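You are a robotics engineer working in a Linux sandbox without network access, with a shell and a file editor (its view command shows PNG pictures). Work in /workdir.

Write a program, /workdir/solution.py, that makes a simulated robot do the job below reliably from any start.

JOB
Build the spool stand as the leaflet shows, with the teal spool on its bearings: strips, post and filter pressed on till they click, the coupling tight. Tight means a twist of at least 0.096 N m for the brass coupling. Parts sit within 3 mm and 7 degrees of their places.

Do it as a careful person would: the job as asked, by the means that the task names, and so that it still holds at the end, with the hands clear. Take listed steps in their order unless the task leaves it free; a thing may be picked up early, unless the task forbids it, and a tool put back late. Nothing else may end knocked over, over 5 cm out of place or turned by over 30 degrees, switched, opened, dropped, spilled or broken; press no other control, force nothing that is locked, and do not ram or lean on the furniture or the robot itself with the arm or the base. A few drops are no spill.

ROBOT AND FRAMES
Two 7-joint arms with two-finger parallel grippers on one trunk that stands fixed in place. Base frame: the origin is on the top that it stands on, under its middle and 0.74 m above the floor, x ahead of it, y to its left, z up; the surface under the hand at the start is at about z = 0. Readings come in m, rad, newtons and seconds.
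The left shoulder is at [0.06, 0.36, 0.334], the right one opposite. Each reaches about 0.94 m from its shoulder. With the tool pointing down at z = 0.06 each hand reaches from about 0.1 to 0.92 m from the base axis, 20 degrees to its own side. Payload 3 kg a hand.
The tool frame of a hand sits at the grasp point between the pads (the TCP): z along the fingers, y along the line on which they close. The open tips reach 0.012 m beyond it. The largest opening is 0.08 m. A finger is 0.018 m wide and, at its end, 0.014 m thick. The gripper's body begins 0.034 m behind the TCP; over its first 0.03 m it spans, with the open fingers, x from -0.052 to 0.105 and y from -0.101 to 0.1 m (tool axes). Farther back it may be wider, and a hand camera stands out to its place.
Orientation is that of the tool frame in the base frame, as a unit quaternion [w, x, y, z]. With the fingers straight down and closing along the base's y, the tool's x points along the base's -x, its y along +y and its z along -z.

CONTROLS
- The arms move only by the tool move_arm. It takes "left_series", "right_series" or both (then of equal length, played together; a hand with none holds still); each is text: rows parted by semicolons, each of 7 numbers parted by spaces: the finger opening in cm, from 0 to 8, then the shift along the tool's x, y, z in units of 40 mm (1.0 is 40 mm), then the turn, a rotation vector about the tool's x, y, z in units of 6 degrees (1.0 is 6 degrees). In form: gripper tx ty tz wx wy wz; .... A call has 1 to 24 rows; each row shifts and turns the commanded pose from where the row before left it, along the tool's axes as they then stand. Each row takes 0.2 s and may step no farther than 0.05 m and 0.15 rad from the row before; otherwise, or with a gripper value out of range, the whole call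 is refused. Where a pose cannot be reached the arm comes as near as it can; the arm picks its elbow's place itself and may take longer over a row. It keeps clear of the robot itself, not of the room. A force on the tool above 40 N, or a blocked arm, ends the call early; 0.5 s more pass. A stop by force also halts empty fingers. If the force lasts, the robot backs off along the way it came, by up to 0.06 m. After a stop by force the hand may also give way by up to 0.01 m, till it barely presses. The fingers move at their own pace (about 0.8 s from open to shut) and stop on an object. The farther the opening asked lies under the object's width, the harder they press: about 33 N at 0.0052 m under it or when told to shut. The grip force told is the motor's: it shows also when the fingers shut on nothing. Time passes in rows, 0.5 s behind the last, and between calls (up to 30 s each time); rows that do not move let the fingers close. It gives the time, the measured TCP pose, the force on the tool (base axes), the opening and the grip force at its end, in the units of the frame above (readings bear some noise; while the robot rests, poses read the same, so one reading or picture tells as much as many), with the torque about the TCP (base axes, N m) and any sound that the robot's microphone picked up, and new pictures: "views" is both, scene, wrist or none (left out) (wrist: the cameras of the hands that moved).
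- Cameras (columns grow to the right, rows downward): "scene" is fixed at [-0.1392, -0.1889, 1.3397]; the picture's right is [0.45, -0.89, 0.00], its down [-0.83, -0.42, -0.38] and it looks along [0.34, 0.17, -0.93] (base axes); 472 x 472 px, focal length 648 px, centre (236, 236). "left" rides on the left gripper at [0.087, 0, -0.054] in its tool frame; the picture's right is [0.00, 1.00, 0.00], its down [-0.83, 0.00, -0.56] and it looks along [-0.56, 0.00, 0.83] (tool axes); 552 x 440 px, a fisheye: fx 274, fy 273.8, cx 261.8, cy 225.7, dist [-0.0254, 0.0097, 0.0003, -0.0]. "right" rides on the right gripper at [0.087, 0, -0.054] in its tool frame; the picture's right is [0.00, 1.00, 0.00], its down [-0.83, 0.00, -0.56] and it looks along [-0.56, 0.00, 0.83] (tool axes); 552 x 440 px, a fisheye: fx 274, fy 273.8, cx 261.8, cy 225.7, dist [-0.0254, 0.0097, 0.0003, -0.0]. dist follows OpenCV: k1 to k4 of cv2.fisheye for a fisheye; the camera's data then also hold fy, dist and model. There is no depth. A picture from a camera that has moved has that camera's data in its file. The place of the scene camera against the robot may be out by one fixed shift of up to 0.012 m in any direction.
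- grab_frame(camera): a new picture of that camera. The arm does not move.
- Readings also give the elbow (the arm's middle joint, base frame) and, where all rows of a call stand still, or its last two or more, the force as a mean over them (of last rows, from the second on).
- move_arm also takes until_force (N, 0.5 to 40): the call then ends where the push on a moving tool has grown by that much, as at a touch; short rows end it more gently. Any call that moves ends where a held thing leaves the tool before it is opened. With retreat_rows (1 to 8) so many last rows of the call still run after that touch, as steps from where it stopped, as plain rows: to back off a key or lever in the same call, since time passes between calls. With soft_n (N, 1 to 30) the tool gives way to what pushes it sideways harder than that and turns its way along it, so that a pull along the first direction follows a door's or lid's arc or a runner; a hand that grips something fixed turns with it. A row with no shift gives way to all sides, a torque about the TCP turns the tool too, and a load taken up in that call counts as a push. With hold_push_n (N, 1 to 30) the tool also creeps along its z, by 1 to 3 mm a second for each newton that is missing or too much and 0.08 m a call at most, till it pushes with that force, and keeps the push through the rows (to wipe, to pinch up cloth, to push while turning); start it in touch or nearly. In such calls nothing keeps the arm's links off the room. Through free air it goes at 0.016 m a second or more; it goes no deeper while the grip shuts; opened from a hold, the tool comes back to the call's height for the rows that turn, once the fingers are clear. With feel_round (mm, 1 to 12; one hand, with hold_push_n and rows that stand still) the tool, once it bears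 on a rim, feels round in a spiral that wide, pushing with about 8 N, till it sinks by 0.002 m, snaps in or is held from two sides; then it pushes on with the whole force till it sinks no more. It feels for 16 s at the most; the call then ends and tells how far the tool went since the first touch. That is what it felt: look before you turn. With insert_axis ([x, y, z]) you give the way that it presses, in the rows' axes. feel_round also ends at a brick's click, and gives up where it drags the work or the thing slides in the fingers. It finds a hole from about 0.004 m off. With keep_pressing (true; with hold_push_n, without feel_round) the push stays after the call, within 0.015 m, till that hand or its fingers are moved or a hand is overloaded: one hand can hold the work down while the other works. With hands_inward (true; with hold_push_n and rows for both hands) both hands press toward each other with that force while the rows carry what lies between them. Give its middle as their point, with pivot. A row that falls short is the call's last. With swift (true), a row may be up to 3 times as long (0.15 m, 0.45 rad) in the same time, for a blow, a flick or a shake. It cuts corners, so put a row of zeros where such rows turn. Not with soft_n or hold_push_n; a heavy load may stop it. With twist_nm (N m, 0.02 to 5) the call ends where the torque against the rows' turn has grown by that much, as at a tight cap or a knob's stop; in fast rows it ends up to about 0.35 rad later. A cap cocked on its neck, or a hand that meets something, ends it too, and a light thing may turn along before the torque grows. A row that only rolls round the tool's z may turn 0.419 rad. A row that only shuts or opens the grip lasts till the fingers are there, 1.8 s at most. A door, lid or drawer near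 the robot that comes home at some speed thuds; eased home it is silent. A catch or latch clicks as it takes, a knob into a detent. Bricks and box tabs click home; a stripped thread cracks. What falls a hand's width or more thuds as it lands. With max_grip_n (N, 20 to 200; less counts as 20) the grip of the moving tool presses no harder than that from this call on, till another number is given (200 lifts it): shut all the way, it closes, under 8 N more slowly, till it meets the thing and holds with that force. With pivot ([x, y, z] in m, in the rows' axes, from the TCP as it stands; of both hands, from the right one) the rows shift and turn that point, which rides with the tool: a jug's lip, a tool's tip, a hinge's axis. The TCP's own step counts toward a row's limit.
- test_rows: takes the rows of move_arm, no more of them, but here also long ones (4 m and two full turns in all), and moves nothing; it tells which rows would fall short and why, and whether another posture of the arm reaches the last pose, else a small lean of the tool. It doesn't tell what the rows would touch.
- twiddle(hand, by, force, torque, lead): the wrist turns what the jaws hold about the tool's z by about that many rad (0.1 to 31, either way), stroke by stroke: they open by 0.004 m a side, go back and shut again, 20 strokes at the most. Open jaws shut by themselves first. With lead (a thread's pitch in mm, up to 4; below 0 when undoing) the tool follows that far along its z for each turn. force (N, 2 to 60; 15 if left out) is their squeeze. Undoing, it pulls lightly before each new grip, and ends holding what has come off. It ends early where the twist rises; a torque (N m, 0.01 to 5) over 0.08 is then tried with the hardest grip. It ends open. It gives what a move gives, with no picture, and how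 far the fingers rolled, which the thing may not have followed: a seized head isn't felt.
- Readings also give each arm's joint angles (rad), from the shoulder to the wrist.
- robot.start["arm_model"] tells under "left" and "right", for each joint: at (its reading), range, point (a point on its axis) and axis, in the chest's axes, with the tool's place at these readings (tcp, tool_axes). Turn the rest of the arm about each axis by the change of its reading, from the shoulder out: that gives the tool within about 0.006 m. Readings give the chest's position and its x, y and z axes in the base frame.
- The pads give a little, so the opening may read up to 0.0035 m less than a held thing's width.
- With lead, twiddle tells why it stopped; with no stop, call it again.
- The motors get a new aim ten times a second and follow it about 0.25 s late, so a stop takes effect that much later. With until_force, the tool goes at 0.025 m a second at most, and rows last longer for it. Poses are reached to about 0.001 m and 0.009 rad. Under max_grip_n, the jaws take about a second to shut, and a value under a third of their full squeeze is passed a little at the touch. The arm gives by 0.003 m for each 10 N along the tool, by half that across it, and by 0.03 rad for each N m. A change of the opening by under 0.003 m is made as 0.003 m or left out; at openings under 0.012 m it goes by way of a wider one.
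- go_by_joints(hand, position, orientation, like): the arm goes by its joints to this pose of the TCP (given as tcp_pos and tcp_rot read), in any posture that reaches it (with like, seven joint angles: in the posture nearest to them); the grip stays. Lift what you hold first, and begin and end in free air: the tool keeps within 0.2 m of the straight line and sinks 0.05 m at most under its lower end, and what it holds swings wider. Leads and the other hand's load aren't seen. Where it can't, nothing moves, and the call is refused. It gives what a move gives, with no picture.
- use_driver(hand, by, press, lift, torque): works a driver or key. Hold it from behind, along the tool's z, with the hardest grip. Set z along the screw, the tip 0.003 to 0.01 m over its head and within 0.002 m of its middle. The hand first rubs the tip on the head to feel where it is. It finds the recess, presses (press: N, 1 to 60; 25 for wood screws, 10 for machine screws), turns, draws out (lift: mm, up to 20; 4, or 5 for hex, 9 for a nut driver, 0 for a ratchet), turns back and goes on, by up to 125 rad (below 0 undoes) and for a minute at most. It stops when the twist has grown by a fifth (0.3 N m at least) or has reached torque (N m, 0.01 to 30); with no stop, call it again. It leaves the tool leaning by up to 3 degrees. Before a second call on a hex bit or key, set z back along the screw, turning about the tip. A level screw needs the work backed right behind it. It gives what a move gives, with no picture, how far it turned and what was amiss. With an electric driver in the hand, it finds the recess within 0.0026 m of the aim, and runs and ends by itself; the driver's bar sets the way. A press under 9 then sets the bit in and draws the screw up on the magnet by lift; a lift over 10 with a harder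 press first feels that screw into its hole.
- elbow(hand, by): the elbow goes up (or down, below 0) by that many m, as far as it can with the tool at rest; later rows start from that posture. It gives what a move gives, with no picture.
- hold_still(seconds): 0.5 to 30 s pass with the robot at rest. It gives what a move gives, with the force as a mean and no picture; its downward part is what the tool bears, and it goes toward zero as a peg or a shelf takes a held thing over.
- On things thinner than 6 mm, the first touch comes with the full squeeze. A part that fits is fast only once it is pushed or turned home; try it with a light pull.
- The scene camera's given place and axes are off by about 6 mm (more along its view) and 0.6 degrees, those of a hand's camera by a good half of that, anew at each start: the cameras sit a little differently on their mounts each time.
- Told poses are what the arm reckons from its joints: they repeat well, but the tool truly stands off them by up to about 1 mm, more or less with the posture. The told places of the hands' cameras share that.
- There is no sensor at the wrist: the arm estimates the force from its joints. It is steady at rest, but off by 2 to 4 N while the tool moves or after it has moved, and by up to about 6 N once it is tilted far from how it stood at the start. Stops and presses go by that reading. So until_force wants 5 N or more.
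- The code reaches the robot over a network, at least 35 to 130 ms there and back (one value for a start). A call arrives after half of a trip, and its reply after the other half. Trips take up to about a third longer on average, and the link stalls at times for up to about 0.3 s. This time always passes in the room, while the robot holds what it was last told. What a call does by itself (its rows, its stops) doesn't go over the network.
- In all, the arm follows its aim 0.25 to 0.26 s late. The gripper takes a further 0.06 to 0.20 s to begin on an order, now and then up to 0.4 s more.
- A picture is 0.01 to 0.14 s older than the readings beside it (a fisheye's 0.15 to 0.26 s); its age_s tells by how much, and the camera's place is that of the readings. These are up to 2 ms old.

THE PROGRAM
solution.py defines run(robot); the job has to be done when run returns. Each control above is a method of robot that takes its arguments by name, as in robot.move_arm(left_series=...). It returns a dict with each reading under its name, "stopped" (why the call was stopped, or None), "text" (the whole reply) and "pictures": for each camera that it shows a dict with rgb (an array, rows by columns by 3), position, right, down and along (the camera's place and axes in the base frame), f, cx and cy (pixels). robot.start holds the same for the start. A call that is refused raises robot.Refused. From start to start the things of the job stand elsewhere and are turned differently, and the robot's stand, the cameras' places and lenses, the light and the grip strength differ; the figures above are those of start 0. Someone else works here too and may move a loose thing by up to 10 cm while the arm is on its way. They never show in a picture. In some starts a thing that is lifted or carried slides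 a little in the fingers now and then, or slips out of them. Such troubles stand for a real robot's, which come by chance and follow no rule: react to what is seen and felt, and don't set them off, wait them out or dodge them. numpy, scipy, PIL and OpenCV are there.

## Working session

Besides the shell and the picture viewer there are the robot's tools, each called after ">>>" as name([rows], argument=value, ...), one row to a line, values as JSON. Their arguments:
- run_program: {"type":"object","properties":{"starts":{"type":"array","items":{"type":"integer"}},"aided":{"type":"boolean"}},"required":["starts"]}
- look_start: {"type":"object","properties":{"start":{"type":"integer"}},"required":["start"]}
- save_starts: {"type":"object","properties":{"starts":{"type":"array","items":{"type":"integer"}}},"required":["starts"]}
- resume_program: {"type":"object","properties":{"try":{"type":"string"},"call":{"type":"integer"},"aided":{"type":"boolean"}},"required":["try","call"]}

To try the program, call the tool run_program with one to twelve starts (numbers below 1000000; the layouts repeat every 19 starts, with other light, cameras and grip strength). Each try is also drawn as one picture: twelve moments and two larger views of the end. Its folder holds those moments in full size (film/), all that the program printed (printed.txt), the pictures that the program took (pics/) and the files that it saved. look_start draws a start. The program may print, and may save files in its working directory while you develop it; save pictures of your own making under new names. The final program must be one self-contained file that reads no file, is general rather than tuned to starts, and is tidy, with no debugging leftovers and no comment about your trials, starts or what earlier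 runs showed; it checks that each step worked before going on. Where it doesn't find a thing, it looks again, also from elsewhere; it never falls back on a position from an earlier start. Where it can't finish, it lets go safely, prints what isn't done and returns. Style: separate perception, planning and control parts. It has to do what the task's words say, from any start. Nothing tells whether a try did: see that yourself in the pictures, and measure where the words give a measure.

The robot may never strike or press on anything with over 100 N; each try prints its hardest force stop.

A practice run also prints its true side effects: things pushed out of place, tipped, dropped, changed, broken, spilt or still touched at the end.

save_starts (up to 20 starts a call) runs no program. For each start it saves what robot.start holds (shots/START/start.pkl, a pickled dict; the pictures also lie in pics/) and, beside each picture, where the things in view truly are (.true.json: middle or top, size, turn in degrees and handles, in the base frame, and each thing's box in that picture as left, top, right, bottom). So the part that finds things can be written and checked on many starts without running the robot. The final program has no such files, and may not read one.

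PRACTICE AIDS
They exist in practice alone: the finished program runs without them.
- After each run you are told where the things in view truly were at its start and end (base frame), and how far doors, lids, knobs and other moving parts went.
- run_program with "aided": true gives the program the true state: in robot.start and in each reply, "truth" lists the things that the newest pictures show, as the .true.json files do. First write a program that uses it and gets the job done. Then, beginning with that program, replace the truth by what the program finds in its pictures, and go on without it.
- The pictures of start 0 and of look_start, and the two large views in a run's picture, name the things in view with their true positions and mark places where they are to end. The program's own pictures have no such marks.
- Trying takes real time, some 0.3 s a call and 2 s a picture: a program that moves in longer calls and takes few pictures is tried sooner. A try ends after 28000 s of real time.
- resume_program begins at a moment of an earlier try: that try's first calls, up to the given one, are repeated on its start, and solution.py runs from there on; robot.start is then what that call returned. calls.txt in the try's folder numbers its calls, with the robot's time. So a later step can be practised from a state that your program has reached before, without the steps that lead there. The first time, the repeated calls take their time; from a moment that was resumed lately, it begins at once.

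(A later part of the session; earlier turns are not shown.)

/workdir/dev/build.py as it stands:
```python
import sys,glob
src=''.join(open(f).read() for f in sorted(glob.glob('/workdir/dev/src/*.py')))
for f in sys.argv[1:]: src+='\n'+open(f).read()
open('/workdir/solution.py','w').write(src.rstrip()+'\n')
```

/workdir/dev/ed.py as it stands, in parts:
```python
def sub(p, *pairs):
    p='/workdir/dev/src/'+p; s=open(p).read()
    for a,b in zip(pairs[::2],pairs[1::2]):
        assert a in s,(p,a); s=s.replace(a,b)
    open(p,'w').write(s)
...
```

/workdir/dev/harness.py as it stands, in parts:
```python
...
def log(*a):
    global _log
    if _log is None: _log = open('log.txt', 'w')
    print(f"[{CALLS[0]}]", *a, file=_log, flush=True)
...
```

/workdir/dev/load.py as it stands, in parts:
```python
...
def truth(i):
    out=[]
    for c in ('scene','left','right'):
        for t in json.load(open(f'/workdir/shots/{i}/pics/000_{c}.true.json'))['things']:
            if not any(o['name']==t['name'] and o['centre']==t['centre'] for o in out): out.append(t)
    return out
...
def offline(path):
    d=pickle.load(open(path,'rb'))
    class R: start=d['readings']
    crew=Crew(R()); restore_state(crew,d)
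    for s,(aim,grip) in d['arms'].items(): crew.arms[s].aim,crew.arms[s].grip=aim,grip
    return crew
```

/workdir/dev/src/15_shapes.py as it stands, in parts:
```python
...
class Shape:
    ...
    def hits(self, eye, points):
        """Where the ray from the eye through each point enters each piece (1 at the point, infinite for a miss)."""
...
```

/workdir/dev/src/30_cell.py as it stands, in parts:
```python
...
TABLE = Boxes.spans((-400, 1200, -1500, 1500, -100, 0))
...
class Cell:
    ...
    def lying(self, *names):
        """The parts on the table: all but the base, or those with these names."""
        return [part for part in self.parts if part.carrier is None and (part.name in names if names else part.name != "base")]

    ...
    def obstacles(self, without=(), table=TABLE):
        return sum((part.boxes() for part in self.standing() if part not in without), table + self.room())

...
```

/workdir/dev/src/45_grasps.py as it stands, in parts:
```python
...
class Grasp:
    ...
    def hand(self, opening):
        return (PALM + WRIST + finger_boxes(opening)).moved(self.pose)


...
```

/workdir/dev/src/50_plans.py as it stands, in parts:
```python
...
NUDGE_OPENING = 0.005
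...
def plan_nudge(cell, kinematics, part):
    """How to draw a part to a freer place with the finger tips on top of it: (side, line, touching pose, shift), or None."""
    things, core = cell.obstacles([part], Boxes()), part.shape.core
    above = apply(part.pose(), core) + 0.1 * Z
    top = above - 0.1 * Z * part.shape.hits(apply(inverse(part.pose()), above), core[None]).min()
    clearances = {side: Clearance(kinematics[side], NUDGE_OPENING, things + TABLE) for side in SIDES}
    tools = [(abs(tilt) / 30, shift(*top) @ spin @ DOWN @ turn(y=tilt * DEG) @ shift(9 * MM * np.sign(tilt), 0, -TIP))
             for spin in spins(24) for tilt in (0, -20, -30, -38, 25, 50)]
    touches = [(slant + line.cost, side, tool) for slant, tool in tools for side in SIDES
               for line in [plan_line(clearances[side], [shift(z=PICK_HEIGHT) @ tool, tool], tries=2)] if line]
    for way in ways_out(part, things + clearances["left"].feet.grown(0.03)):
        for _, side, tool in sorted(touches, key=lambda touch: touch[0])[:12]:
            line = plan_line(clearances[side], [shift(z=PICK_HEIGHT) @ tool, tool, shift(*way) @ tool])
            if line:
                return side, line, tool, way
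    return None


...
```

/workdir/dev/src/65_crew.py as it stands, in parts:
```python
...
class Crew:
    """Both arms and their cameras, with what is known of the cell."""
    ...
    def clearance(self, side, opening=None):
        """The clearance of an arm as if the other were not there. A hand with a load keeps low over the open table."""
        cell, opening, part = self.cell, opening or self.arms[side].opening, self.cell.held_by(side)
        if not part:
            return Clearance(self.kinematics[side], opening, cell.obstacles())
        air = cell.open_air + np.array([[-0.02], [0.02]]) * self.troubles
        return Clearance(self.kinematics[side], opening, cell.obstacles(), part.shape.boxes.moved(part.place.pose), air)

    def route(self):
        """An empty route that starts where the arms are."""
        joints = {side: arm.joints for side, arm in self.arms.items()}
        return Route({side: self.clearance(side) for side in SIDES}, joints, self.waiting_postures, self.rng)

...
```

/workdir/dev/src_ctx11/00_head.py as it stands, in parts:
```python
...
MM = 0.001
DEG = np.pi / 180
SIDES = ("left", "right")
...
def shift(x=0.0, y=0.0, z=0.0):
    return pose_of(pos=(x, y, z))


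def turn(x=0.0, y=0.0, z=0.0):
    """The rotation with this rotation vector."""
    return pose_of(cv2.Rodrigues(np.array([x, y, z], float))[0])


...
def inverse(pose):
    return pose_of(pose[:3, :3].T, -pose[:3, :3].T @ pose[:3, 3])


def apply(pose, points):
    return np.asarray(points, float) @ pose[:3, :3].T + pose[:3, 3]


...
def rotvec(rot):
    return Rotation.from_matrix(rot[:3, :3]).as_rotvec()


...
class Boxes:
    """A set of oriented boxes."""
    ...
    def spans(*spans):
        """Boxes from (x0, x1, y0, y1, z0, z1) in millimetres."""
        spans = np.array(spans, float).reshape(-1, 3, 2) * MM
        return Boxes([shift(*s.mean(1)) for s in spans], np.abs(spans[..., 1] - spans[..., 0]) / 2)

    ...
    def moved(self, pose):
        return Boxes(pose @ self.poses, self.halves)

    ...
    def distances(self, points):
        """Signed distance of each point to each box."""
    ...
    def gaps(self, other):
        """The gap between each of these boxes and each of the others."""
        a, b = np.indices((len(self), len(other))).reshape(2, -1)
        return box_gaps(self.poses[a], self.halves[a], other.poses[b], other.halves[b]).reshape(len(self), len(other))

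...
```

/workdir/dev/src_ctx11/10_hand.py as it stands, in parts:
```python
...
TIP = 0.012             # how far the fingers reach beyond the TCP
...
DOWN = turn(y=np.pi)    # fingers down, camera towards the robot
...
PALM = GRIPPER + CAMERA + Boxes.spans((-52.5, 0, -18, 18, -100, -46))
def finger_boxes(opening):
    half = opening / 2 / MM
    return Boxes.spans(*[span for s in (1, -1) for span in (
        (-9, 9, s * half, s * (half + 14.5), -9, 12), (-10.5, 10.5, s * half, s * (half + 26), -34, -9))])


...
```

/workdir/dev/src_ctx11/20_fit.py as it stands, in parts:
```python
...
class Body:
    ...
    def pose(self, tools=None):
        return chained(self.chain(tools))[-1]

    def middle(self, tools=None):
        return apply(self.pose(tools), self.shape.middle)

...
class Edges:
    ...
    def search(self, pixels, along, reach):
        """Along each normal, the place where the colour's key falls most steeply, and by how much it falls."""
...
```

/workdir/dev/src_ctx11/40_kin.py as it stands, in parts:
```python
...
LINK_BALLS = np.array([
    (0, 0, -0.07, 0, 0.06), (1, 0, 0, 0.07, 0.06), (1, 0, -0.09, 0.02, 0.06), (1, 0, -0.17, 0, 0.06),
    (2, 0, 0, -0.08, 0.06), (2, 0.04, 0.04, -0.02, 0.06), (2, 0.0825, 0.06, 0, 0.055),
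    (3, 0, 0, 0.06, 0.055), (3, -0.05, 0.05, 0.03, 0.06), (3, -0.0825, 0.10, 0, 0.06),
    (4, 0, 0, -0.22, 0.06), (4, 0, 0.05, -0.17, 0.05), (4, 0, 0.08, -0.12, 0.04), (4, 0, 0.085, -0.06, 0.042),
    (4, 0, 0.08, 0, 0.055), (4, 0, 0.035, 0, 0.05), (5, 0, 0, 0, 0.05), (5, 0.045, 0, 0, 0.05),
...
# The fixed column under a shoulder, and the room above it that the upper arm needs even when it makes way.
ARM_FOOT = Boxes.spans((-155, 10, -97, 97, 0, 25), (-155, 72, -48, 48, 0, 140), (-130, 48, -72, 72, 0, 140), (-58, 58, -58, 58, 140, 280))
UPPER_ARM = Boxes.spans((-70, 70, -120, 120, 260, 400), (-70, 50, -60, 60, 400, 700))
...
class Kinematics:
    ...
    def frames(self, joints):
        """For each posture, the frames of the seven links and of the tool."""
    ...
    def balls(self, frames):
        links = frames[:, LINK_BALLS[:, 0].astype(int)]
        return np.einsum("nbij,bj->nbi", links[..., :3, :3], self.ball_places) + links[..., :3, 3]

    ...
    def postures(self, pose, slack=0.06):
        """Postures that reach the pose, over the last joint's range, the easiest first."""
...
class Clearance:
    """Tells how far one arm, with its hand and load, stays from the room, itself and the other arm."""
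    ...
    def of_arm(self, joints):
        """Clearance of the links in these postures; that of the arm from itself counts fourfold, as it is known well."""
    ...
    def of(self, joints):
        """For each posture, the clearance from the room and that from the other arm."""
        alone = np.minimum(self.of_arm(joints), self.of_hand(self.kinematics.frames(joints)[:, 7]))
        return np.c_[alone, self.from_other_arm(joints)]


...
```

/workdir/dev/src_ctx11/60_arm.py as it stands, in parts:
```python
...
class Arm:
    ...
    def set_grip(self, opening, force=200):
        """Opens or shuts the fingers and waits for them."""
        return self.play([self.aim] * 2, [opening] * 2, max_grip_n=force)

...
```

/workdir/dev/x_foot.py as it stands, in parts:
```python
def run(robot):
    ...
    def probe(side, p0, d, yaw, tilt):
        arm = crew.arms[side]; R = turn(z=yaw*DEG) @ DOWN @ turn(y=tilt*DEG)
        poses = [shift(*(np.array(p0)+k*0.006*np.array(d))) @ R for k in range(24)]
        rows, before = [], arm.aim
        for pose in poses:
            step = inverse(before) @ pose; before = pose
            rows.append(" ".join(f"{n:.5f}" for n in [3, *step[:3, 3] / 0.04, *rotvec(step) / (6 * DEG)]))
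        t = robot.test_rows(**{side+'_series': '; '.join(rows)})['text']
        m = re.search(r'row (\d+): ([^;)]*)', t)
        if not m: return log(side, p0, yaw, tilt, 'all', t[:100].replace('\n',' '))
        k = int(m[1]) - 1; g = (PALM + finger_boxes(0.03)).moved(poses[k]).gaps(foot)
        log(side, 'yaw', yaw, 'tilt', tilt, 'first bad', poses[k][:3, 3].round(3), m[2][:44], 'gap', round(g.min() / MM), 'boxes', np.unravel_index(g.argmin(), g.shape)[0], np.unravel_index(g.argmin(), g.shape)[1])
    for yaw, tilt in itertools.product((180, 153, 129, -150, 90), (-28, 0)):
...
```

```bash
cd /workdir; cat dev/load.py; cat dev/harness.py | head -120
```

```text
import glob,pickle,json,time,sys
sys.path.insert(0,'/workdir/dev')
for _f in sorted(glob.glob('/workdir/dev/src/*.py')): exec(compile(open(_f).read(),_f,'exec'))
np.set_printoptions(precision=3,suppress=True,linewidth=170)
from vis import wr,grid,gain
def start(i): return pickle.load(open(f'/workdir/shots/{i}/start.pkl','rb'))
def truth(i):
    out=[]
    for c in ('scene','left','right'):
        for t in json.load(open(f'/workdir/shots/{i}/pics/000_{c}.true.json'))['things']:
            if not any(o['name']==t['name'] and o['centre']==t['centre'] for o in out): out.append(t)
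    return out
exec(open('/workdir/dev/dbg.py').read())
def offline(path):
    d=pickle.load(open(path,'rb'))
    class R: start=d['readings']
    crew=Crew(R()); restore_state(crew,d)
    for s,(aim,grip) in d['arms'].items(): crew.arms[s].aim,crew.arms[s].grip=aim,grip
    return crew
# ---- dev harness ----
import pickle, time, os, traceback
np.set_printoptions(precision=3, suppress=True, linewidth=170)
_log = None
CALLS = [0]; TROUBLES = [0]; MAX_TROUBLES = 6
def log(*a):
    global _log
    if _log is None: _log = open('log.txt', 'w')
    print(f"[{CALLS[0]}]", *a, file=_log, flush=True)
exec(open('/workdir/dev/dbg.py').read())
_call = Link.call
def _logged(self, name, **kw):
    try:
        r = _call(self, name, **kw)
    except Trouble as t:
        log('REFUSED', name, t, {k: np.round(v, 3) if isinstance(v, list) else v for k, v in kw.items()}, [np.round(self.readings[s + '_joint angles'], 2) for s in SIDES]); raise
    CALLS[0] += 1
    if name not in ('grab_frame', 'hold_still'):
        sd = kw.get('hand') or ('left' if 'left_series' in kw else 'right')
        extra = [l for l in r['text'].split('\n') if l and not l.startswith(('left_', 'right_', 'clock', 'chest', 'truth', 'head', 'stopped')) and 'joints allow' not in l]
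        opts = {k: v for k, v in kw.items() if k not in ('left_series', 'right_series', 'position', 'orientation', 'like', 'hand')}
        miss = np.abs(np.array(r[sd + '_joint angles']) - kw['like']).max() if 'like' in kw else 0
        log(f"  t={r['clock']:.1f}", name[:4], sd[0], np.round(np.array(r[sd + '_tcp_pos']) / MM, 1), 'F', np.round(r[sd + '_wrist_force'], 1), f"w{r[sd + '_gripper_width'] / MM:.1f} g{r[sd + '_grasp_force']:.0f}", opts or '', f"miss{miss:.2f}" if miss > 0.1 else '', r['stopped'] or '', *extra)
    return r
Link.call = _logged
_look = Crew.look
def _looked(self, *sides, **kw):
    V = _look(self, *sides, **kw)
    for v in V:
        v.tag = f"{CALLS[0]:04d}_{v.side}"
    return V
Crew.look = _looked
_View = View.__init__
def _vinit(self, picture, *a):
    _View(self, picture, *a); self.picture = picture
View.__init__ = _vinit
def dump_views(name, V, crew):
    pickle.dump(dict(S=[dict(pic=v.picture, side=v.side, tools={s: t.prior for s, t in v.tools.items()}, openings=v.openings) for v in V], state=state_of(crew)), open(name + '.pkl', 'wb'))
def save_im(name, im): cv2.imwrite(name + '.png', np.ascontiguousarray(im[..., ::-1]))
def state_of(crew):
    c = crew.cell
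    return dict(le=c.left_edge, fe=c.far_edge, fx=(c.fixtures.poses, c.fixtures.halves), calls=CALLS[0], fitted={k: c.parts.index(p) for k, p in c.fitted.items()}, stands2=[(c.parts.index(p) if p in c.parts else None, b.poses, b.halves) for p, b in c.stands.items()], leans=[p.spread is LEANING for p in c.parts], hints=c.hints, workplace=c.workplace, done=c.done, troubles=crew.troubles, ways={s: a.way_out for s, a in crew.arms.items()},
                origins=[p.origin and (p.origin[0].side, all_grasps(p).index(p.origin[0].grasp), p.origin[1]) for p in c.parts],
                priors=[p.place.prior for p in c.parts], grasps=[p.grasp and all_grasps(p).index(p.grasp) for p in c.parts], rng=pickle.dumps(crew.rng),
                parts=[(p.kind.name, c.parts.index(p.carrier) if isinstance(p.carrier, Body) else p.carrier, p.place.pose, p.place.spread) for p in c.parts],
                lenses={s: (l.pose, l.spread) for s, l in crew.lenses.items()}, arms={s: (a.aim, a.grip) for s, a in crew.arms.items()},
                readings={k: v for k, v in crew.link.readings.items() if k not in ('pictures', 'truth')})
def checkpoint(crew, name):
    pickle.dump(state_of(crew), open(f'ck_{name}.pkl', 'wb')); log('CHECKPOINT', name)
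def restored(robot, path):
    d = pickle.load(open(path, 'rb'))
    robot_start = dict(d['readings']); robot_start.update(robot.start)
    class R:
        start = robot_start
        def __getattr__(self, k): return getattr(robot, k)
    crew = Crew(R()); restore_state(crew, d); CALLS[0] = d['calls']
    for s, (aim, grip) in d['arms'].items(): crew.arms[s].aim, crew.arms[s].grip = aim, grip
    return crew
def guarded(body):
    def run(robot):
        box = {}
        try:
            body(robot, box)
        except Exception as e:
            log(traceback.format_exc()); print('failed:', e)
            if 'crew' in box: checkpoint(box['crew'], 'fail')
    return run
_fit = fit
SAVE_FITS = [True]
def fit(views, bodies, others=(), reaches=(9, 5, 2.5, 2)):
    edges = _fit(views, bodies, others, reaches)
    import inspect
    who = [f.function for f in inspect.stack()[1:4]]
    if SAVE_FITS[0] and not {'find', 'find_leaflet', 'candidates', 'has_gone', 'follow_base', 'find_on_seat'} & set(who) and 0 < len(views) <= 4 and 'revise' not in who and all(hasattr(v, 'tag') for v in views):
        os.makedirs('fits', exist_ok=True)
        for v in views:
            try: save_im('fits/' + v.tag, draw(v, edges, 560))
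            except Exception as e: log('draw', e)
        pickle.dump(dict(S=[dict(pic=v.picture, side=v.side, tools={s: t.prior for s, t in v.tools.items()}, openings=v.openings) for v in views], state=state_of(CREW[0]), truth=CREW[0].link.readings.get('truth')), open('fits/' + views[-1].tag + '.pkl', 'wb'))
        log('   fit', *[f"{getattr(b, 'name', '?')[:2]} {agreement(edges, b):.2f} n{sum(len(e.index) for e in edges if e.body is b)} {np.round(b.place.offset() / np.repeat([MM, DEG], 3), 1) if b.name != 'bearing' or b.carrier in SIDES or len(bodies) == 1 else ''}" for b in bodies if hasattr(b, 'name')], *[s[0] + str(np.round(t.offset()[:3] / MM, 1)) for s, t in views[-1].tools.items() if t.spread.max() > 1e-6 and len(views) > 1])
    return edges
CREW = [None]
_Crew = Crew.__init__
def _cinit(self, robot):
    _Crew(self, robot); CREW[0] = self
Crew.__init__ = _cinit

NAMES = dict(base='stand base', frame='side frame', bearing='ball bearing', strip='cover strip', post='guide post', coupling='brass coupling', filter='dust filter', spool='teal')
_sight = Crew.sight
def _sighted(self, sides, parts, trusted):
    V = _sight(self, sides, parts, trusted); T = self.link.readings.get('truth'); out = []
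    for p in parts if T else ():
        m = p.middle(V[0].tools); c = [np.array(t['centre']) for t in T if NAMES[p.name] in t['name']]
        if c: out.append(f"{p.name}{np.round((m - min(c, key=lambda x: np.linalg.norm(x - m))) / MM, 1)}")
    if out: log('   err', *out)
    return V
Crew.sight = _sighted
def traced(name):
    f = globals()[name]
    def g(*a, **k):
        log('>>', name, *[getattr(x, 'step', None) or getattr(x, 'name', None) or (x if isinstance(x, (tuple, str)) else '') or (f"{x.side} tilt{x.grasp.tilt} c{x.cost:.1f}" if isinstance(x, Pick) else f"tilt{x.tilt} {np.round(x.pose[:3, 3] / MM)}" if isinstance(x, Grasp) else '') for x in a[1:]])
        if name == 'back_off' and TROUBLES[0] >= MAX_TROUBLES and len(CREW[0].cell.done) < 12: raise SystemError('early stop')
        if name in ('do_step', 'place_base', 'back_off'): checkpoint(CREW[0], f'{CALLS[0]:04d}')
        try: return f(*a, **k)
        except Trouble as t:
            if not getattr(t, 'told', 0): t.told = 1; TROUBLES[0] += 1; log('TROUBLE', t, '@', '<'.join(f'{x.name}:{x.lineno}' for x in traceback.extract_tb(t.__traceback__)[::-1] if x.name not in ('g', '_logged', '_sighted')))
            raise
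    globals()[name] = g
for _n in 'do_step place_base back_off review nudge pick_up lay slide hand_over put_back take_stock look_at'.split(): traced(_n)
_revise = revise
def revise(cell, views, place):
    if views: dump_views('rev_' + views[-1].tag, views, CREW[0])
    b = cell.base.pose(); _revise(cell, views, place); log('   revise base', pp(inverse(b) @ cell.base.pose()))
_bring = Job.bring
def _brought(self):
    checkpoint(self.crew, f'{CALLS[0]:04d}'); log('>> bring', self.seat.step, self.arm.side, f'tilt{self.fitting.hold.tilt} c{self.fitting.cost:.1f}'); _bring(self)
Job.bring = _brought
_lose = Cell.lose
def _lost(self, part, near): log('LOSE', part.name, np.round(near, 3)); _lose(self, part, near)
Cell.lose = _lost
```

View /workdir/runs/071_start9/film/03_157s.png

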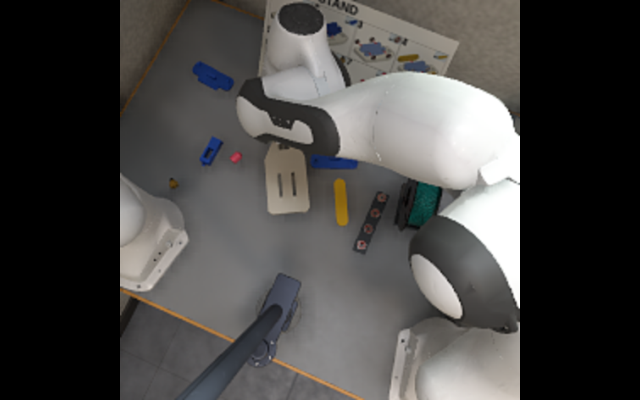

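```bash
cd /workdir; export OMP_NUM_THREADS=1 OPENBLAS_NUM_THREADS=1; cat > tmp/t1.py <<'E'
exec(open('dev/load.py').read())
crew=offline('runs/071_start9/ck_0101.pkl')
a=crew.arms['right']; k=a.kinematics
print(a.joints, crew.arms['left'].joints); print(a.pose)
fr=k.frames(a.joints); print(fr[0,:,:3,3])
cl=crew.route().clearance('right')
foot=ARM_FOOT.moved(shift(0.06,0.36))
g=(PALM+finger_boxes(0.005)).moved(a.pose).gaps(foot); print((g*1000).round())
g=(PALM+finger_boxes(0.005)).moved(shift(z=-0.02)@a.pose).gaps(foot); print((g*1000).round())
print(cl.of(a.joints), cl.of_arm(a.joints))
b=k.balls(fr)[0]
print(np.c_[b, LINK_BALLS[:,4], ARM_FOOT.moved(shift(0.06,-0.36)).distances(b).min(-1)-LINK_BALLS[:,4], foot.distances(b).min(-1)-LINK_BALLS[:,4]])
c=crew.cell; p=c.lying('coupling')[0]; print(p.pose())
E
python3 tmp/t1.py
```

```text
[ 1.098  0.923  0.272  1.178  0.436  1.29  -2.028] [ 0.295 -0.482  0.035  1.993 -0.326  1.709 -1.367]
[[ 0.787 -0.001 -0.617  0.17 ]
 [ 0.001 -1.     0.002  0.361]
 [-0.617 -0.002 -0.787  0.161]
 [ 0.     0.     0.     1.   ]]
[[ 0.06  -0.36   0.334]
 [ 0.06  -0.36   0.334]
 [ 0.175 -0.136  0.525]
 [ 0.177 -0.083  0.462]
 [ 0.266  0.282  0.348]
 [ 0.266  0.282  0.348]
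 [ 0.297  0.361  0.324]
 [ 0.169  0.361  0.161]]
[[202.  74.  88.  57.]
 [228. 100. 114.  71.]
 [223.  95. 110.  61.]
 [229. 135. 158. 145.]
 [254. 125. 140. 124.]
 [215.  86. 101.  39.]
 [157.  28.  47.  37.]
 [178.  49.  64.  49.]
 [157.  28.  47.  37.]
 [178.  49.  64.  49.]]
[[187.  58.  73.  57.]
 [213.  84.  99.  71.]
 [208.  79.  94.  61.]
 [223. 131. 155. 145.]
 [238. 110. 134. 124.]
 [199.  70.  85.  39.]
 [141.  23.  47.  37.]
 [162.  35.  59.  49.]
 [141.  23.  47.  37.]
 [162.  35.  59.  49.]]
[[0.008 0.039]] [0.01]
[[ 0.122 -0.392  0.334  0.06  -0.006  0.636]
 [-0.002 -0.328  0.334  0.06  -0.006  0.573]
 [ 0.075 -0.287  0.389  0.06   0.05   0.539]
 [ 0.122 -0.24   0.437  0.06   0.109  0.504]
 [ 0.146 -0.193  0.477  0.06   0.167  0.473]
 [ 0.131 -0.113  0.491  0.06   0.224  0.405]
 [ 0.121 -0.065  0.474  0.055  0.251  0.361]
 [ 0.233 -0.101  0.449  0.055  0.232  0.396]
 [ 0.229 -0.028  0.474  0.06   0.293  0.339]
 [ 0.22   0.037  0.484  0.06   0.349  0.289]
 [ 0.23   0.092  0.453  0.06   0.385  0.234]
 [ 0.203  0.157  0.457  0.05   0.45   0.194]
 [ 0.19   0.214  0.45   0.04   0.508  0.164]
 [ 0.196  0.268  0.424  0.042  0.551  0.125]
 [ 0.21   0.317  0.392  0.055  0.581  0.09 ]
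 [ 0.241  0.298  0.367  0.05   0.568  0.101]
 [ 0.266  0.282  0.348  0.05   0.556  0.114]
 [ 0.282  0.323  0.336  0.05   0.598  0.123]
 [ 0.324  0.361  0.36   0.052  0.647  0.169]
 [ 0.291  0.361  0.316  0.05   0.636  0.126]
 [ 0.25   0.361  0.265  0.047  0.629  0.085]
 [ 0.283  0.341  0.233  0.028  0.632  0.137]
 [ 0.283  0.381  0.233  0.028  0.67   0.137]]
[[-0.773  0.     0.635  0.165]
 [ 0.635  0.     0.773  0.357]
 [ 0.     1.    -0.     0.009]
 [ 0.     0.     0.     1.   ]]
```

```bash
cd /workdir; sed -n 120,160p dev/harness.py; cat > dev/x_foot2.py <<'E'
def run(robot):
    crew = Crew(robot)
    foot = ARM_FOOT.moved(shift(0.06, 0.36))
    def probe(side, p0, d, yaw, tilt, opening=0.005):
        arm = crew.arms[side]; R = turn(z=yaw*DEG) @ DOWN @ turn(y=tilt*DEG)
        poses = [shift(p0[0] + 0.03, p0[1], 0.19) @ R] + [shift(*(np.array(p0)+k*0.003*np.array(d))) @ R for k in range(23)]
        rows, before = [], arm.aim
        for pose in poses:
            step = inverse(before) @ pose; before = pose
            rows.append(" ".join(f"{n:.5f}" for n in [opening * 100, *step[:3, 3] / 0.04, *rotvec(step) / (6 * DEG)]))
        t = robot.test_rows(**{side+'_series': '; '.join(rows)})['text']
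        m = re.search(r'row (\d+): ([^;)]*)', t)
        if not m: return log(side, p0, yaw, tilt, 'all', t[:100].replace('\n',' '))
        k = int(m[1]) - 1; g = (PALM + finger_boxes(opening)).moved(poses[k]).gaps(foot)
        log(side, 'yaw', yaw, 'tilt', tilt, 'row', k, 'first bad', poses[k][:3, 3].round(3), m[2][:44], 'gap', round(g.min() / MM), 'boxes', *np.unravel_index(g.argmin(), g.shape))
    crew.arms['right'].set_grip(0.005)
    for tilt in (-38, -50):
        for z in (0.025, 0.05, 0.08, 0.11, 0.14, 0.17, 0.2):
            probe('right', (0.2, 0.361, z), (-1, 0, 0), 180, tilt)
    for y in (0.3, 0.33, 0.39):
        probe('right', (0.2, y, 0.03), (-1, 0, 0), 180, -38)
E
python3 dev/build.py dev/harness.py dev/x_foot2.py; sed -n 98,103p runs/071_start9/calls.txt | cut -c1-150
```

```text
Cell.lose = _lost
_enter = Cell.enter
def _entered(self, kind, pose, leans=False): log("enter", kind.name, "mid", np.round(apply(pose, kind.shape.middle), 3), "up", np.round(pose[2, :3], 2), "LEANS" * int(leans)); return _enter(self, kind, pose, leans)
Cell.enter = _entered
_run = run
def run(robot):
    import glob
    global Crew, take_stock
    t0 = time.time()
    if robot.start['clock'] > 0:
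        me = os.getcwd().rsplit('_start', 1)[1]
        for f in sorted(glob.glob(f'/workdir/runs/*_start{me}/ck_[0-9]*.pkl'), reverse=True):
            r = pickle.load(open(f, 'rb'))['readings']
            if -0.3 < robot.start['clock'] - r['clock'] < 31 and max(np.abs(np.subtract(r[s + '_tcp_pos'], robot.start[s + '_tcp_pos'])).max() for s in SIDES) < 2e-3: break
        else: return print('no checkpoint', robot.start['clock'])
        crew = restored(robot, f); log('from', f); crew.was_troubled = crew.troubles and 'back_off' in open(os.path.dirname(f) + '/log.txt').read().split('CHECKPOINT ' + f[-8:-4])[0][-200:]
        Crew = lambda robot: crew
        def take_stock(crew):
            if crew.was_troubled or any(a.way_out for a in crew.arms.values()): persist(crew, recover)
    try: _run(robot)
    except Exception as e:
        log(traceback.format_exc()); print('crashed:', repr(e))
    checkpoint(CREW[0], f'{CALLS[0]:04d}'); log('END', len(CREW[0].cell.done), f'{time.time() - t0:.0f}s'); print('done', len(CREW[0].cell.done), 'calls', CALLS[0])
98 157.9 s go_by_joints
99 159.5 s go_by_joints
100 161.0 s go_by_joints
101 161.9 s move_arm
102 164.2 s go_by_joints
103 166.6 s go_by_joints
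```

>>> resume_program(try="071_start9", call=100, aided=true)

```text
start 9: the program ran to its end; ended at 164 s after 18 calls; force stops 0; side effects: none; picture: runs/072_start9/film.png
truly, at the start (base frame, m): white stand base middle [0.181, 0.113, 0.007], turned -46.0 degrees; blue side frame middle [0.47, 0.411, 0.012], turned -97.0 degrees; blue side frame middle [0.388, 0.027, 0.012], turned 112.0 degrees; ball bearing middle [0.211, -0.115, 0.015], turned -91.0 degrees; ball bearing middle [0.253, -0.116, 0.015], turned -91.0 degrees; ball bearing middle [0.295, -0.117, 0.015], turned -91.0 degrees; ball bearing middle [0.337, -0.118, 0.015], turned -91.0 degrees; teal filament spool middle [0.346, -0.196, 0.084], turned 9.0 degrees; yellow cover strip middle [0.362, 0.18, 0.005], turned -109.0 degrees; yellow cover strip middle [0.437, 0.242, 0.005], turned -88.0 degrees; blue guide post middle [0.279, 0.317, 0.01], turned -92.0 degrees; brass coupling middle [0.173, 0.366, 0.009], turned 52.0 degrees; pink dust filter middle [0.294, 0.252, 0.011], turned -22.0 degrees; leaflet middle [0.573, 0.075, 0.133], turned -91.0 degrees; grey spool chock middle [0.346, -0.196, 0.011], turned -81.0 degrees; grey bearing holder middle [0.274, -0.116, 0.008], turned -91.0 degrees
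truly, at the end (base frame, m): white stand base middle [0.3, 0.119, 0.007], turned -61.0 degrees; blue side frame middle [0.47, 0.411, 0.012], turned -97.0 degrees; blue side frame middle [0.388, 0.027, 0.012], turned 112.0 degrees; ball bearing middle [0.253, -0.116, 0.015], turned -91.0 degrees; ball bearing middle [0.295, -0.117, 0.015], turned -91.0 degrees; ball bearing middle [0.337, -0.118, 0.015], turned -91.0 degrees; teal filament spool middle [0.346, -0.196, 0.084], turned 9.0 degrees; yellow cover strip middle [0.291, -0.03, 0.005], turned 26.0 degrees; yellow cover strip middle [0.437, 0.242, 0.005], turned -88.0 degrees; blue guide post middle [0.279, 0.317, 0.01], turned -92.0 degrees; brass coupling middle [0.173, 0.366, 0.009], turned 52.0 degrees; pink dust filter middle [0.294, 0.252, 0.011], turned -22.0 degrees
```

```bash
cd /workdir; cut -c1-200 runs/072_start9/log.txt; cat > tmp/t2.py <<'E'
exec(open('dev/load.py').read())
for i in range(19):
    out=[]
    for t in truth(i):
        c=np.array(t['centre']); r=np.linalg.norm(c[:2]-(0.06,0.36))
        if r<0.2: out.append(f"{t['name'][-9:]} R{r*1000:.0f} at {c[:2]}")
    print(i,*out,sep=' | ')
E
python3 tmp/t2.py
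```

```text
[1]   t=163.2 move r [169.  361.3 189.6] F [-0.7  0.2  0.7] w4.8 g0 {'max_grip_n': 200}  
[1] right yaw 180 tilt -38 row 11 first bad [0.17  0.361 0.025] the arm would meet the robot's body gap 24 boxes 6 1
[1] right yaw 180 tilt -38 row 10 first bad [0.173 0.361 0.05 ] the arm would meet the robot's body gap 27 boxes 6 1
[1] right yaw 180 tilt -38 row 10 first bad [0.173 0.361 0.08 ] the arm would meet the robot's body gap 27 boxes 6 1
[1] right yaw 180 tilt -38 row 10 first bad [0.173 0.361 0.11 ] the arm would meet the robot's body gap 27 boxes 6 1
[1] right yaw 180 tilt -38 row 10 first bad [0.173 0.361 0.14 ] the arm would meet the robot's body gap 27 boxes 6 1
[1] right yaw 180 tilt -38 row 22 first bad [0.137 0.361 0.17 ] the arm would meet the other arm gap 5 boxes 6 3
[1] right yaw 180 tilt -38 row 21 first bad [0.14  0.361 0.2  ] the arm would meet the other arm gap 8 boxes 6 3
[1] right yaw 180 tilt -50 row 14 first bad [0.161 0.361 0.025] the arm would meet the robot's body gap 14 boxes 6 1
[1] right yaw 180 tilt -50 row 10 first bad [0.173 0.361 0.05 ] the arm would meet the robot's body gap 26 boxes 6 1
[1] right yaw 180 tilt -50 row 10 first bad [0.173 0.361 0.08 ] the arm would meet the robot's body gap 26 boxes 6 1
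[1] right yaw 180 tilt -50 row 10 first bad [0.173 0.361 0.11 ] the arm would meet the robot's body gap 26 boxes 6 1
[1] right yaw 180 tilt -50 row 10 first bad [0.173 0.361 0.14 ] the arm would meet the robot's body gap 26 boxes 6 1
[1] right yaw 180 tilt -50 row 22 first bad [0.137 0.361 0.17 ] the arm would meet the other arm gap 4 boxes 6 3
[1] right yaw 180 tilt -50 row 21 first bad [0.14  0.361 0.2  ] the arm would meet the other arm gap 7 boxes 6 3
[1] right yaw 180 tilt -38 row 14 first bad [0.161 0.3   0.03 ] the arm would meet the robot's body gap 15 boxes 6 1
[1] right yaw 180 tilt -38 row 11 first bad [0.17 0.33 0.03] the arm would meet the robot's body gap 24 boxes 6 1
[1] right yaw 180 tilt -38 row 0 first bad [0.23 0.39 0.19] the arm is stretched gap 88 boxes 6 1
0 | st filter R192 at [0.118 0.177]
1
2
3 |  coupling R199 at [0.238 0.272]
4
5 | uide post R151 at [0.207 0.324] | st filter R172 at [0.115 0.197]
6 | ide frame R144 at [0.203 0.346]
7 | ide frame R196 at [0.146 0.184] | uide post R194 at [0.253 0.336]
8 | ide frame R179 at [0.201 0.249]
9 |  coupling R113 at [0.173 0.366]
10
11
12
13 | ide frame R148 at [0.206 0.339]
14 | ide frame R181 at [0.228 0.293]
15 | uide post R187 at [0.238 0.302]
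16
17 |  coupling R130 at [0.176 0.301]
18
```

```bash
cd /workdir; export OMP_NUM_THREADS=1 OPENBLAS_NUM_THREADS=1; grep -n "ARM_FOOT" dev/src/*.py dev/mock.py | cut -c1-200; cat dev/ed.py; cat > tmp/e.py <<'E'
exec(open('dev/ed.py').read())
sub('40_kin.py', "ARM_FOOT = Boxes.spans((-155, 10, -97, 97, 0, 25), (-155, 72, -48, 48, 0, 140), (-130, 48, -72, 72, 0, 140), (-58, 58, -58, 58, 140, 280))",
"""ARM_FOOT = Boxes.spans((-155, 10, -97, 97, 0, 25), (-155, 72, -48, 48, 0, 150), (-130, 48, -72, 72, 0, 150), (0, 87, -32, 32, 0, 150),
                       (-58, 58, -58, 58, 140, 280))""")
sub('50_plans.py', """    tools = [(abs(tilt) / 30, shift(*top) @ spin @ DOWN @ turn(y=tilt * DEG) @ shift(9 * MM * np.sign(tilt), 0, -TIP))
             for spin in spins(24) for tilt in (0, -20, -30, -38, 25, 50)]""",
"""    tips = [(abs(tilt) / 30 + aside, turn(y=tilt * DEG) @ shift((9 - aside) * MM * np.sign(tilt), 0, -TIP))
            for tilt, aside in ((0, 0), (-20, 0), (-30, 0), (-38, 0), (-38, 3), (-38, 6), (25, 0), (50, 0), (50, 4))]
    tools = [(slant, shift(*top) @ spin @ DOWN @ tip) for spin in spins(24) for slant, tip in tips]""")
E
python3 tmp/e.py; cat > tmp/t1.py <<'E'
exec(open('dev/load.py').read())
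crew=offline('runs/071_start9/ck_0101.pkl')
c=crew.cell; p=c.lying('coupling')[0]
t=time.time(); r=plan_nudge(c,crew.kinematics,p); print(time.time()-t)
print(r and (r[0], r[2], r[3], r[1].cost)); print(p.middle())
E
python3 tmp/t1.py
```

```text
dev/src/40_kin.py:23:ARM_FOOT = Boxes.spans((-155, 10, -97, 97, 0, 25), (-155, 72, -48, 48, 0, 140), (-130, 48, -72, 72, 0, 140), (-58, 58, -58, 58, 140, 280))
dev/src/40_kin.py:140:        self.kinematics, self.things = kinematics, things + (ARM_FOOT + UPPER_ARM).moved(shift(*kinematics.shoulder[:2] * (1, -1)))
dev/src/40_kin.py:142:        self.foot, self.air = ARM_FOOT.moved(shift(*kinematics.shoulder[:2])), air
def sub(p, *pairs):
    p='/workdir/dev/src/'+p; s=open(p).read()
    for a,b in zip(pairs[::2],pairs[1::2]):
        assert a in s,(p,a); s=s.replace(a,b)
    open(p,'w').write(s)
def cut(p,a,b,new):
    p='/workdir/dev/src/'+p; s=open(p).read(); i=s.index(a); j=s.index(b,i) if b else len(s)
    open(p,'w').write(s[:i]+new+s[j:])
0.3192737102508545
None
[0.173 0.366 0.009]
```

```bash
cd /workdir; export OMP_NUM_THREADS=1 OPENBLAS_NUM_THREADS=1; cat > tmp/t1.py <<'E'
exec(open('dev/load.py').read())
crew=offline('runs/071_start9/ck_0101.pkl')
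c=crew.cell; part=c.lying('coupling')[0]
things, core = c.obstacles([part], Boxes()), part.shape.core
above = apply(part.pose(), core) + 0.1 * Z
top = above - 0.1 * Z * part.shape.hits(apply(inverse(part.pose()), above), core[None]).min()
print(top, core)
for side in SIDES:
  cl=Clearance(crew.kinematics[side], NUDGE_OPENING, things + TABLE)
  for tilt,aside in ((-30,6),(-38, 0), (-38, 3), (-38, 6),(50,0),(50,4)):
    for yaw in ((165,180,195) if tilt<0 else (-15,0,15)):
        tool=shift(*top) @ turn(z=yaw*DEG) @ DOWN @turn(y=tilt * DEG) @ shift((9 - aside) * MM * np.sign(tilt), 0, -TIP)
        g=cl.hand.moved(tool).gaps(cl.feet); g2=cl.hand.moved(tool).gaps(cl.things)
        q=crew.kinematics[side].postures(tool)
        print(side,tilt,aside,yaw,tool[:3,3],round(g.min()*1000,1),np.unravel_index(g.argmin(),g.shape),round(g2.min()*1000,1),np.unravel_index(g2.argmin(),g2.shape),len(q), len(q) and cl.of_arm(q).max().round(3))
E
python3 tmp/t1.py | sed 's/np.int64//g'
```

```text
[0.169 0.362 0.018] [0.    0.    0.006]
left -30 6 165 [0.172 0.361 0.03 ] -20.8 ((5), (3)) -0.0 ((3), (33)) 30 0.027
left -30 6 180 [0.172 0.362 0.03 ] -16.1 ((5), (3)) 3.9 ((3), (33)) 30 0.029
left -30 6 195 [0.172 0.363 0.03 ] -20.8 ((5), (3)) 14.9 ((6), (40)) 30 0.008
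left -38 0 165 [0.169 0.362 0.033] -14.8 ((5), (3)) -11.4 ((3), (33)) 0 0
left -38 0 180 [0.169 0.362 0.033] -9.9 ((5), (3)) 3.5 ((3), (33)) 0 0
left -38 0 195 [0.169 0.362 0.033] -14.8 ((5), (3)) 8.3 ((3), (40)) 0 0
left -38 3 165 [0.172 0.361 0.031] -12.5 ((5), (3)) -13.2 ((3), (33)) 0 0
left -38 3 180 [0.172 0.362 0.031] -7.6 ((5), (3)) 3.6 ((3), (33)) 2 -0.166
left -38 3 195 [0.172 0.362 0.031] -12.5 ((5), (3)) 6.5 ((3), (40)) 0 0
left -38 6 165 [0.174 0.36  0.029] -10.2 ((5), (3)) -15.1 ((3), (33)) 2 -0.177
left -38 6 180 [0.174 0.362 0.029] -5.2 ((5), (3)) 3.7 ((3), (33)) 4 -0.166
left -38 6 195 [0.174 0.363 0.029] -10.2 ((5), (3)) 4.6 ((3), (40)) 2 -0.159
left 50 0 -15 [0.172 0.361 0.033] -23.3 ((3), (3)) 7.1 ((5), (33)) 96 0.036
left 50 0 0 [0.172 0.362 0.033] -17.7 ((3), (3)) 6.9 ((5), (33)) 96 0.04
left 50 0 15 [0.172 0.363 0.033] -23.3 ((3), (3)) 17.7 ((5), (40)) 95 0.044
left 50 4 -15 [0.175 0.36  0.029] -20.9 ((3), (3)) 3.1 ((5), (33)) 95 0.033
left 50 4 0 [0.175 0.362 0.029] -15.1 ((3), (3)) 6.9 ((5), (33)) 95 0.037
left 50 4 15 [0.175 0.363 0.029] -20.9 ((3), (3)) 14.6 ((5), (40)) 95 0.046
right -30 6 165 [0.172 0.361 0.03 ] -20.8 ((5), (8)) -5.8 ((5), (44)) 43 0.009
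right -30 6 180 [0.172 0.362 0.03 ] -16.1 ((5), (8)) -1.1 ((5), (44)) 38 0.011
right -30 6 195 [0.172 0.363 0.03 ] -20.8 ((5), (8)) -5.8 ((5), (44)) 29 0.004
right -38 0 165 [0.169 0.362 0.033] -14.8 ((5), (8)) -11.4 ((3), (33)) 42 0.021
right -38 0 180 [0.169 0.362 0.033] -9.9 ((5), (8)) 3.5 ((3), (33)) 33 0.029
right -38 0 195 [0.169 0.362 0.033] -14.8 ((5), (8)) 0.2 ((5), (44)) 17 0.023
right -38 3 165 [0.172 0.361 0.031] -12.5 ((5), (8)) -13.2 ((3), (33)) 43 0.023
right -38 3 180 [0.172 0.362 0.031] -7.6 ((5), (8)) 3.6 ((3), (33)) 33 0.032
right -38 3 195 [0.172 0.362 0.031] -12.5 ((5), (8)) 2.5 ((5), (44)) 17 0.026
right -38 6 165 [0.174 0.36  0.029] -10.2 ((5), (8)) -15.1 ((3), (33)) 47 0.025
right -38 6 180 [0.174 0.362 0.029] -5.2 ((5), (8)) 3.7 ((3), (33)) 33 0.034
right -38 6 195 [0.174 0.363 0.029] -10.2 ((5), (8)) 4.6 ((3), (40)) 9 0.023
right 50 0 -15 [0.172 0.361 0.033] -23.3 ((3), (8)) -8.3 ((3), (44)) 40 0.036
right 50 0 0 [0.172 0.362 0.033] -17.7 ((3), (8)) -2.7 ((3), (44)) 24 0.04
right 50 0 15 [0.172 0.363 0.033] -23.3 ((3), (8)) -8.3 ((3), (44)) 0 0
right 50 4 -15 [0.175 0.36  0.029] -20.9 ((3), (8)) -5.9 ((3), (44)) 40 0.033
right 50 4 0 [0.175 0.362 0.029] -15.1 ((3), (8)) -0.1 ((3), (44)) 22 0.037
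right 50 4 15 [0.175 0.363 0.029] -20.9 ((3), (8)) -5.9 ((3), (44)) 0 0
```

```bash
cd /workdir; cat dev/src/15_shapes.py dev/src/16_kit.py
```

```text
# For each colour, the weights of red, green and blue whose sum is high on it and low on its surroundings.
KEYS = {"blue": (-0.6, -0.4, 1), "yellow": (0.5, 0.5, -1), "pink": (1, -0.8, -0.2), "brass": (0.8, 0.2, -1),
        "red": (1, -0.6, -0.4), "teal": (-1, 0.6, 0.4), "white": (0.4, 0.35, 0.25), "black": (-0.4, -0.35, -0.25)}
COLOURS = list(KEYS)


def ring(radius, x=0.0, y=0.0, corners=28):
    angles = np.arange(corners) * 2 * np.pi / corners
    return np.c_[x + radius * np.cos(angles), y + radius * np.sin(angles)]


def oblong(x0, x1, y0, y1, radius=0.0):
    """A rectangle with round corners, anticlockwise."""
    angles = np.linspace(0, np.pi / 2, 7 if radius else 1)
    centres = [(x1 - radius, y1 - radius), (x0 + radius, y1 - radius), (x0 + radius, y0 + radius), (x1 - radius, y0 + radius)]
    return np.array([(x + radius * np.cos(a + k * np.pi / 2), y + radius * np.sin(a + k * np.pi / 2))
                     for k, (x, y) in enumerate(centres) for a in angles])


def layers(*pairs):
    """The corners of outlines at their heights: outline, z, outline, z, ..."""
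    return np.vstack([np.c_[outline, np.full(len(outline), z)] for outline, z in zip(pairs[::2], pairs[1::2])])


def prism(outline, z0, z1):
    return layers(outline, z0, outline, z1)


class Shape:
    """A thing as convex pieces, with points on its edges for the camera and boxes for the planner."""

    def __init__(self, pieces, boxes, marks=(), spacing=2.5):
        """pieces: (corners, colour or None); marks: (outline with its colour to the left, its z, how it is turned, colour); in mm."""
        self.boxes = boxes
        self.planes, self.piece_colours, samples = [], [], []
        for corners, colour in pieces:
            hull = ConvexHull(corners)
            self.planes.append(np.unique(hull.equations.round(5), axis=0) * (1, 1, 1, MM))
            self.piece_colours.append(COLOURS.index(colour) if colour else -1)
            for face, slot in itertools.product(range(len(hull.simplices)) if colour else (), range(3)):
                other = hull.neighbors[face, slot]
                one, two = hull.equations[[face, other], :3]
                if face < other and one @ two < 0.9999:
                    a, b = corners[np.delete(hull.simplices[face], slot)]
                    samples += [(*p, *unit(b - a), *one, *two, COLOURS.index(colour), 0) for p in self.along(a, b, spacing)]
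        for outline, z, attitude, colour in marks:
            corners, facing = apply(attitude, layers(outline, z)), attitude[:3, 2]
            for a, b in zip(corners, np.roll(corners, -1, 0)):
                outward = np.cross(unit(b - a), facing)
                samples += [(*p, *unit(b - a), *facing, *outward, COLOURS.index(colour), 1) for p in self.along(a, b, spacing)]
        samples = np.array(samples)
        self.points, self.tangents = samples[:, :3] * MM, samples[:, 3:6]
        self.faces, self.others = samples[:, 6:9], samples[:, 9:12]
        self.colours, self.is_mark = samples[:, 12].astype(int), samples[:, 13] > 0
        self.corners = np.vstack([corners for corners, _ in pieces]) * MM
        self.middle = (self.corners.min(0) + self.corners.max(0)) / 2
        self.core = pieces[0][0].mean(0) * MM       # the middle of the main piece
        self.radius = np.linalg.norm(self.corners - self.middle, axis=1).max()

    @staticmethod
    def along(a, b, spacing):
        count = max(1, int(np.linalg.norm(b - a) / spacing))
        return a + (np.arange(count)[:, None] + 0.5) / count * (b - a)

    def edges_seen_from(self, eye):
        """The points on the outline and on the marks that face the eye, with their outward directions."""
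        rays = unit(eye - self.points)
        one, two = (rays * self.faces).sum(1), (rays * self.others).sum(1)
        flattest = np.where(self.colours == COLOURS.index("red"), 0.3, 0.12)     # a bearing's seal is sunk
        index = np.nonzero(np.where(self.is_mark, one > flattest, one * two < 0))[0]
        across = unit(np.cross(self.tangents[index], rays[index]))
        side = self.others[index] + self.faces[index] * ~self.is_mark[index, None]
        return index, across * np.sign((across * side).sum(1))[:, None]

    def hits(self, eye, points):
        """Where the ray from the eye through each point enters each piece (1 at the point, infinite for a miss)."""
        out = np.full((len(points), len(self.planes)), np.inf)
        rays = points - eye
        near = np.linalg.norm(np.cross(unit(rays), self.middle - eye), axis=1) < self.radius
        for index, planes in enumerate(self.planes if near.any() else ()):
            slopes = rays[near] @ planes[:, :3].T + 1e-15
            at = -(planes[:, :3] @ eye + planes[:, 3]) / slopes
            enter, leave = np.where(slopes < 0, at, -np.inf).max(1), np.where(slopes > 0, at, np.inf).min(1)
            out[near, index] = np.where((enter < leave) & (enter > 0), enter, np.inf)
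        return out


# The kit, in millimetres. The base's origin is under its middle, with y towards its nose. A frame's origin is on
# its back between the pins, with y towards its top edge; a strip's is on its face with the holes. The other parts
# have z along their axis, from the end that goes on first.
BASE_TOP, SLOT_X, SLOT_Y, SOCKET_Y = 14.0, 16.5, -26.0, 76.0
PIN_X, PIN_TOP, PIN_HEIGHT, PLATE, RIB_TOP = 45.2, 23.8, 38.3, 8.0, 18.0
POST_TOP = 67.8
UPRIGHT, UPSIDE_DOWN, ON_SIDE, ON_OTHER_SIDE = np.eye(4), turn(x=np.pi), turn(x=np.pi / 2), turn(y=np.pi / 2)
ON_PINS = turn(x=153.7 * DEG)       # a frame that lies on the tips of its pins and the edge of its tab

BASE_OUTLINE = np.array([(42, -96), (50, -88), (50, 44), (24, 96), (-24, 96), (-50, 44), (-50, -88), (-42, -96)], float)
BASE_HOLES = [oblong(x - 4.4, x + 4.4, SLOT_Y - 30.4, SLOT_Y + 30.4) for x in (SLOT_X, -SLOT_X)]
BASE_HOLES.append(oblong(-13.4, 13.4, SOCKET_Y - 10.4, SOCKET_Y + 10.4))
BASE = Shape([(prism(BASE_OUTLINE, 0, BASE_TOP), None)], Boxes.spans((-50, 50, -96, 62, 0, 14), (-38, 38, 62, 96, 0, 14)),
             [(outline, BASE_TOP, UPRIGHT, "white") for outline in [BASE_OUTLINE] + [hole[::-1] for hole in BASE_HOLES]], 3.0)

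FRAME = Shape([(prism(oblong(-59, 59, -23.5, 13.5, 11.5), 0, PLATE), "blue"), (prism(oblong(-30, 30, -35, -20), 0, PLATE), "blue"),
               (prism(oblong(-14.4, 14.4, -13.5, -5.9), 4, RIB_TOP), "blue")]
              + [(layers(ring(3.8, x), 4, ring(3.8, x), 22.2, ring(3.1, x), PIN_TOP), "blue") for x in (PIN_X, -PIN_X)]
              + [(prism(ring(5.3, x), 4, 9.5), "blue") for x in (PIN_X, -PIN_X)],
              Boxes.spans((-59, 59, -23.5, 13.5, 0, 8), (-30, 30, -35, -23, 0, 8), (-14, 14, -13.5, -5.5, 8, 18),
                          (41.5, 49.5, -4, 4, 8, 24), (-49.5, -41.5, -4, 4, 8, 24)))

STRIP = Shape([(prism(np.vstack([ring(14, 45), ring(14, -45)]), 0, 9), "yellow")], Boxes.spans((-59, 59, -14, 14, 0, 9)),
              [(ring(3.7, x)[::-1], 0, UPSIDE_DOWN, "yellow") for x in (PIN_X, -PIN_X)])

SEAL = [(outline, 3.5, face, "red") for outline in (ring(8.7), ring(5.9, corners=20)[::-1]) for face in (UPRIGHT, UPSIDE_DOWN)]
BEARING = Shape([(prism(ring(11), -3.5, 3.5), None)], Boxes.spans((-11, 11, -11, 11, -3.5, 3.5)), SEAL)

POST = Shape([(prism(oblong(-13, 13, -10, 10), 0, POST_TOP), "blue"), (layers(ring(4), 60, ring(4), 75.5, ring(3), 77), "blue")],
             Boxes.spans((-13, 13, -10, 10, 0, POST_TOP), (-4, 4, -4, 4, POST_TOP, 77)),
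             [(oblong(-7, 7, 30.6, 59.5)[::-1], 10, turn(z=yaw) @ ON_SIDE, "blue") for yaw in (0, np.pi)], 2.0)

COUPLING = Shape([(prism(ring(9 / np.cos(np.pi / 6), corners=6), 0, 12), "brass"), (prism(ring(7.5), 6, 16), "brass"),
                  (prism(ring(4), 10, 23), "black")], Boxes.spans((-10.4, 10.4, -9, 9, 0, 16), (-4, 4, -4, 4, 16, 23)), spacing=1.2)

FILTER = Shape([(layers(ring(11), 0, ring(11), 22, ring(5), 28), "pink")], Boxes.spans((-11, 11, -11, 11, 0, 28)),
               [(ring(4.8, corners=20)[::-1], 0, UPSIDE_DOWN, "pink")], 1.8)

SPOOL = Shape([(prism(ring(80, corners=72), z, z + 3), "black") for z in (-28, 25)] + [(prism(ring(62, corners=48), -25, 25), "teal")],
              Boxes([turn(z=k * np.pi / 6) for k in range(6)], [(0.08, 0.0215, 0.028)] * 6), spacing=6.0)

LEAFLET_SLOPE = np.arcsin(265 / 297)
LEAFLET = Shape([(prism(oblong(-210, 210, 0, 297), -1, 0), None)], Boxes.spans((-210, 210, 0, 297, -200, 2)),
                [(oblong(-210, 210, 0, 297), 0, UPRIGHT, "white")], 8.0)


class Kind:
    """A sort of part: how many the kit has, its shape and colour, and the ways in which it can lie (the usual one first)."""

    def __init__(self, name, count, shape, colour, *attitudes):
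        self.name, self.count, self.shape, self.colour, self.attitudes = name, count, shape, colour, attitudes
        self.rests = [self.resting(attitude) for attitude in attitudes]

    def resting(self, attitude):
        """The pose in which it lies so on the table, with its middle over the origin."""
        corners = apply(attitude, self.shape.corners)
        low, high = corners.min(0), corners.max(0)
        return shift(*-(low + high)[:2] / 2, -low[2]) @ attitude


KINDS = {kind.name: kind for kind in (
    Kind("base", 1, BASE, "white", UPRIGHT),
    Kind("frame", 2, FRAME, "blue", UPRIGHT, ON_PINS, ON_SIDE, ON_SIDE.T),
    Kind("bearing", 4, BEARING, "red", UPRIGHT, ON_SIDE),
    Kind("strip", 2, STRIP, "yellow", UPRIGHT, UPSIDE_DOWN, ON_SIDE),
    Kind("post", 1, POST, "blue", ON_SIDE, ON_OTHER_SIDE, UPRIGHT),
    Kind("coupling", 1, COUPLING, "brass", ON_SIDE, UPRIGHT),
    Kind("filter", 1, FILTER, "pink", ON_SIDE, UPRIGHT),
    Kind("spool", 1, SPOOL, "teal", ON_SIDE))}
KINDS["bearing"].rests.insert(0, shift(z=0.0145))
KINDS["spool"].rests.insert(0, shift(z=0.004) @ KINDS["spool"].rests[0])
```

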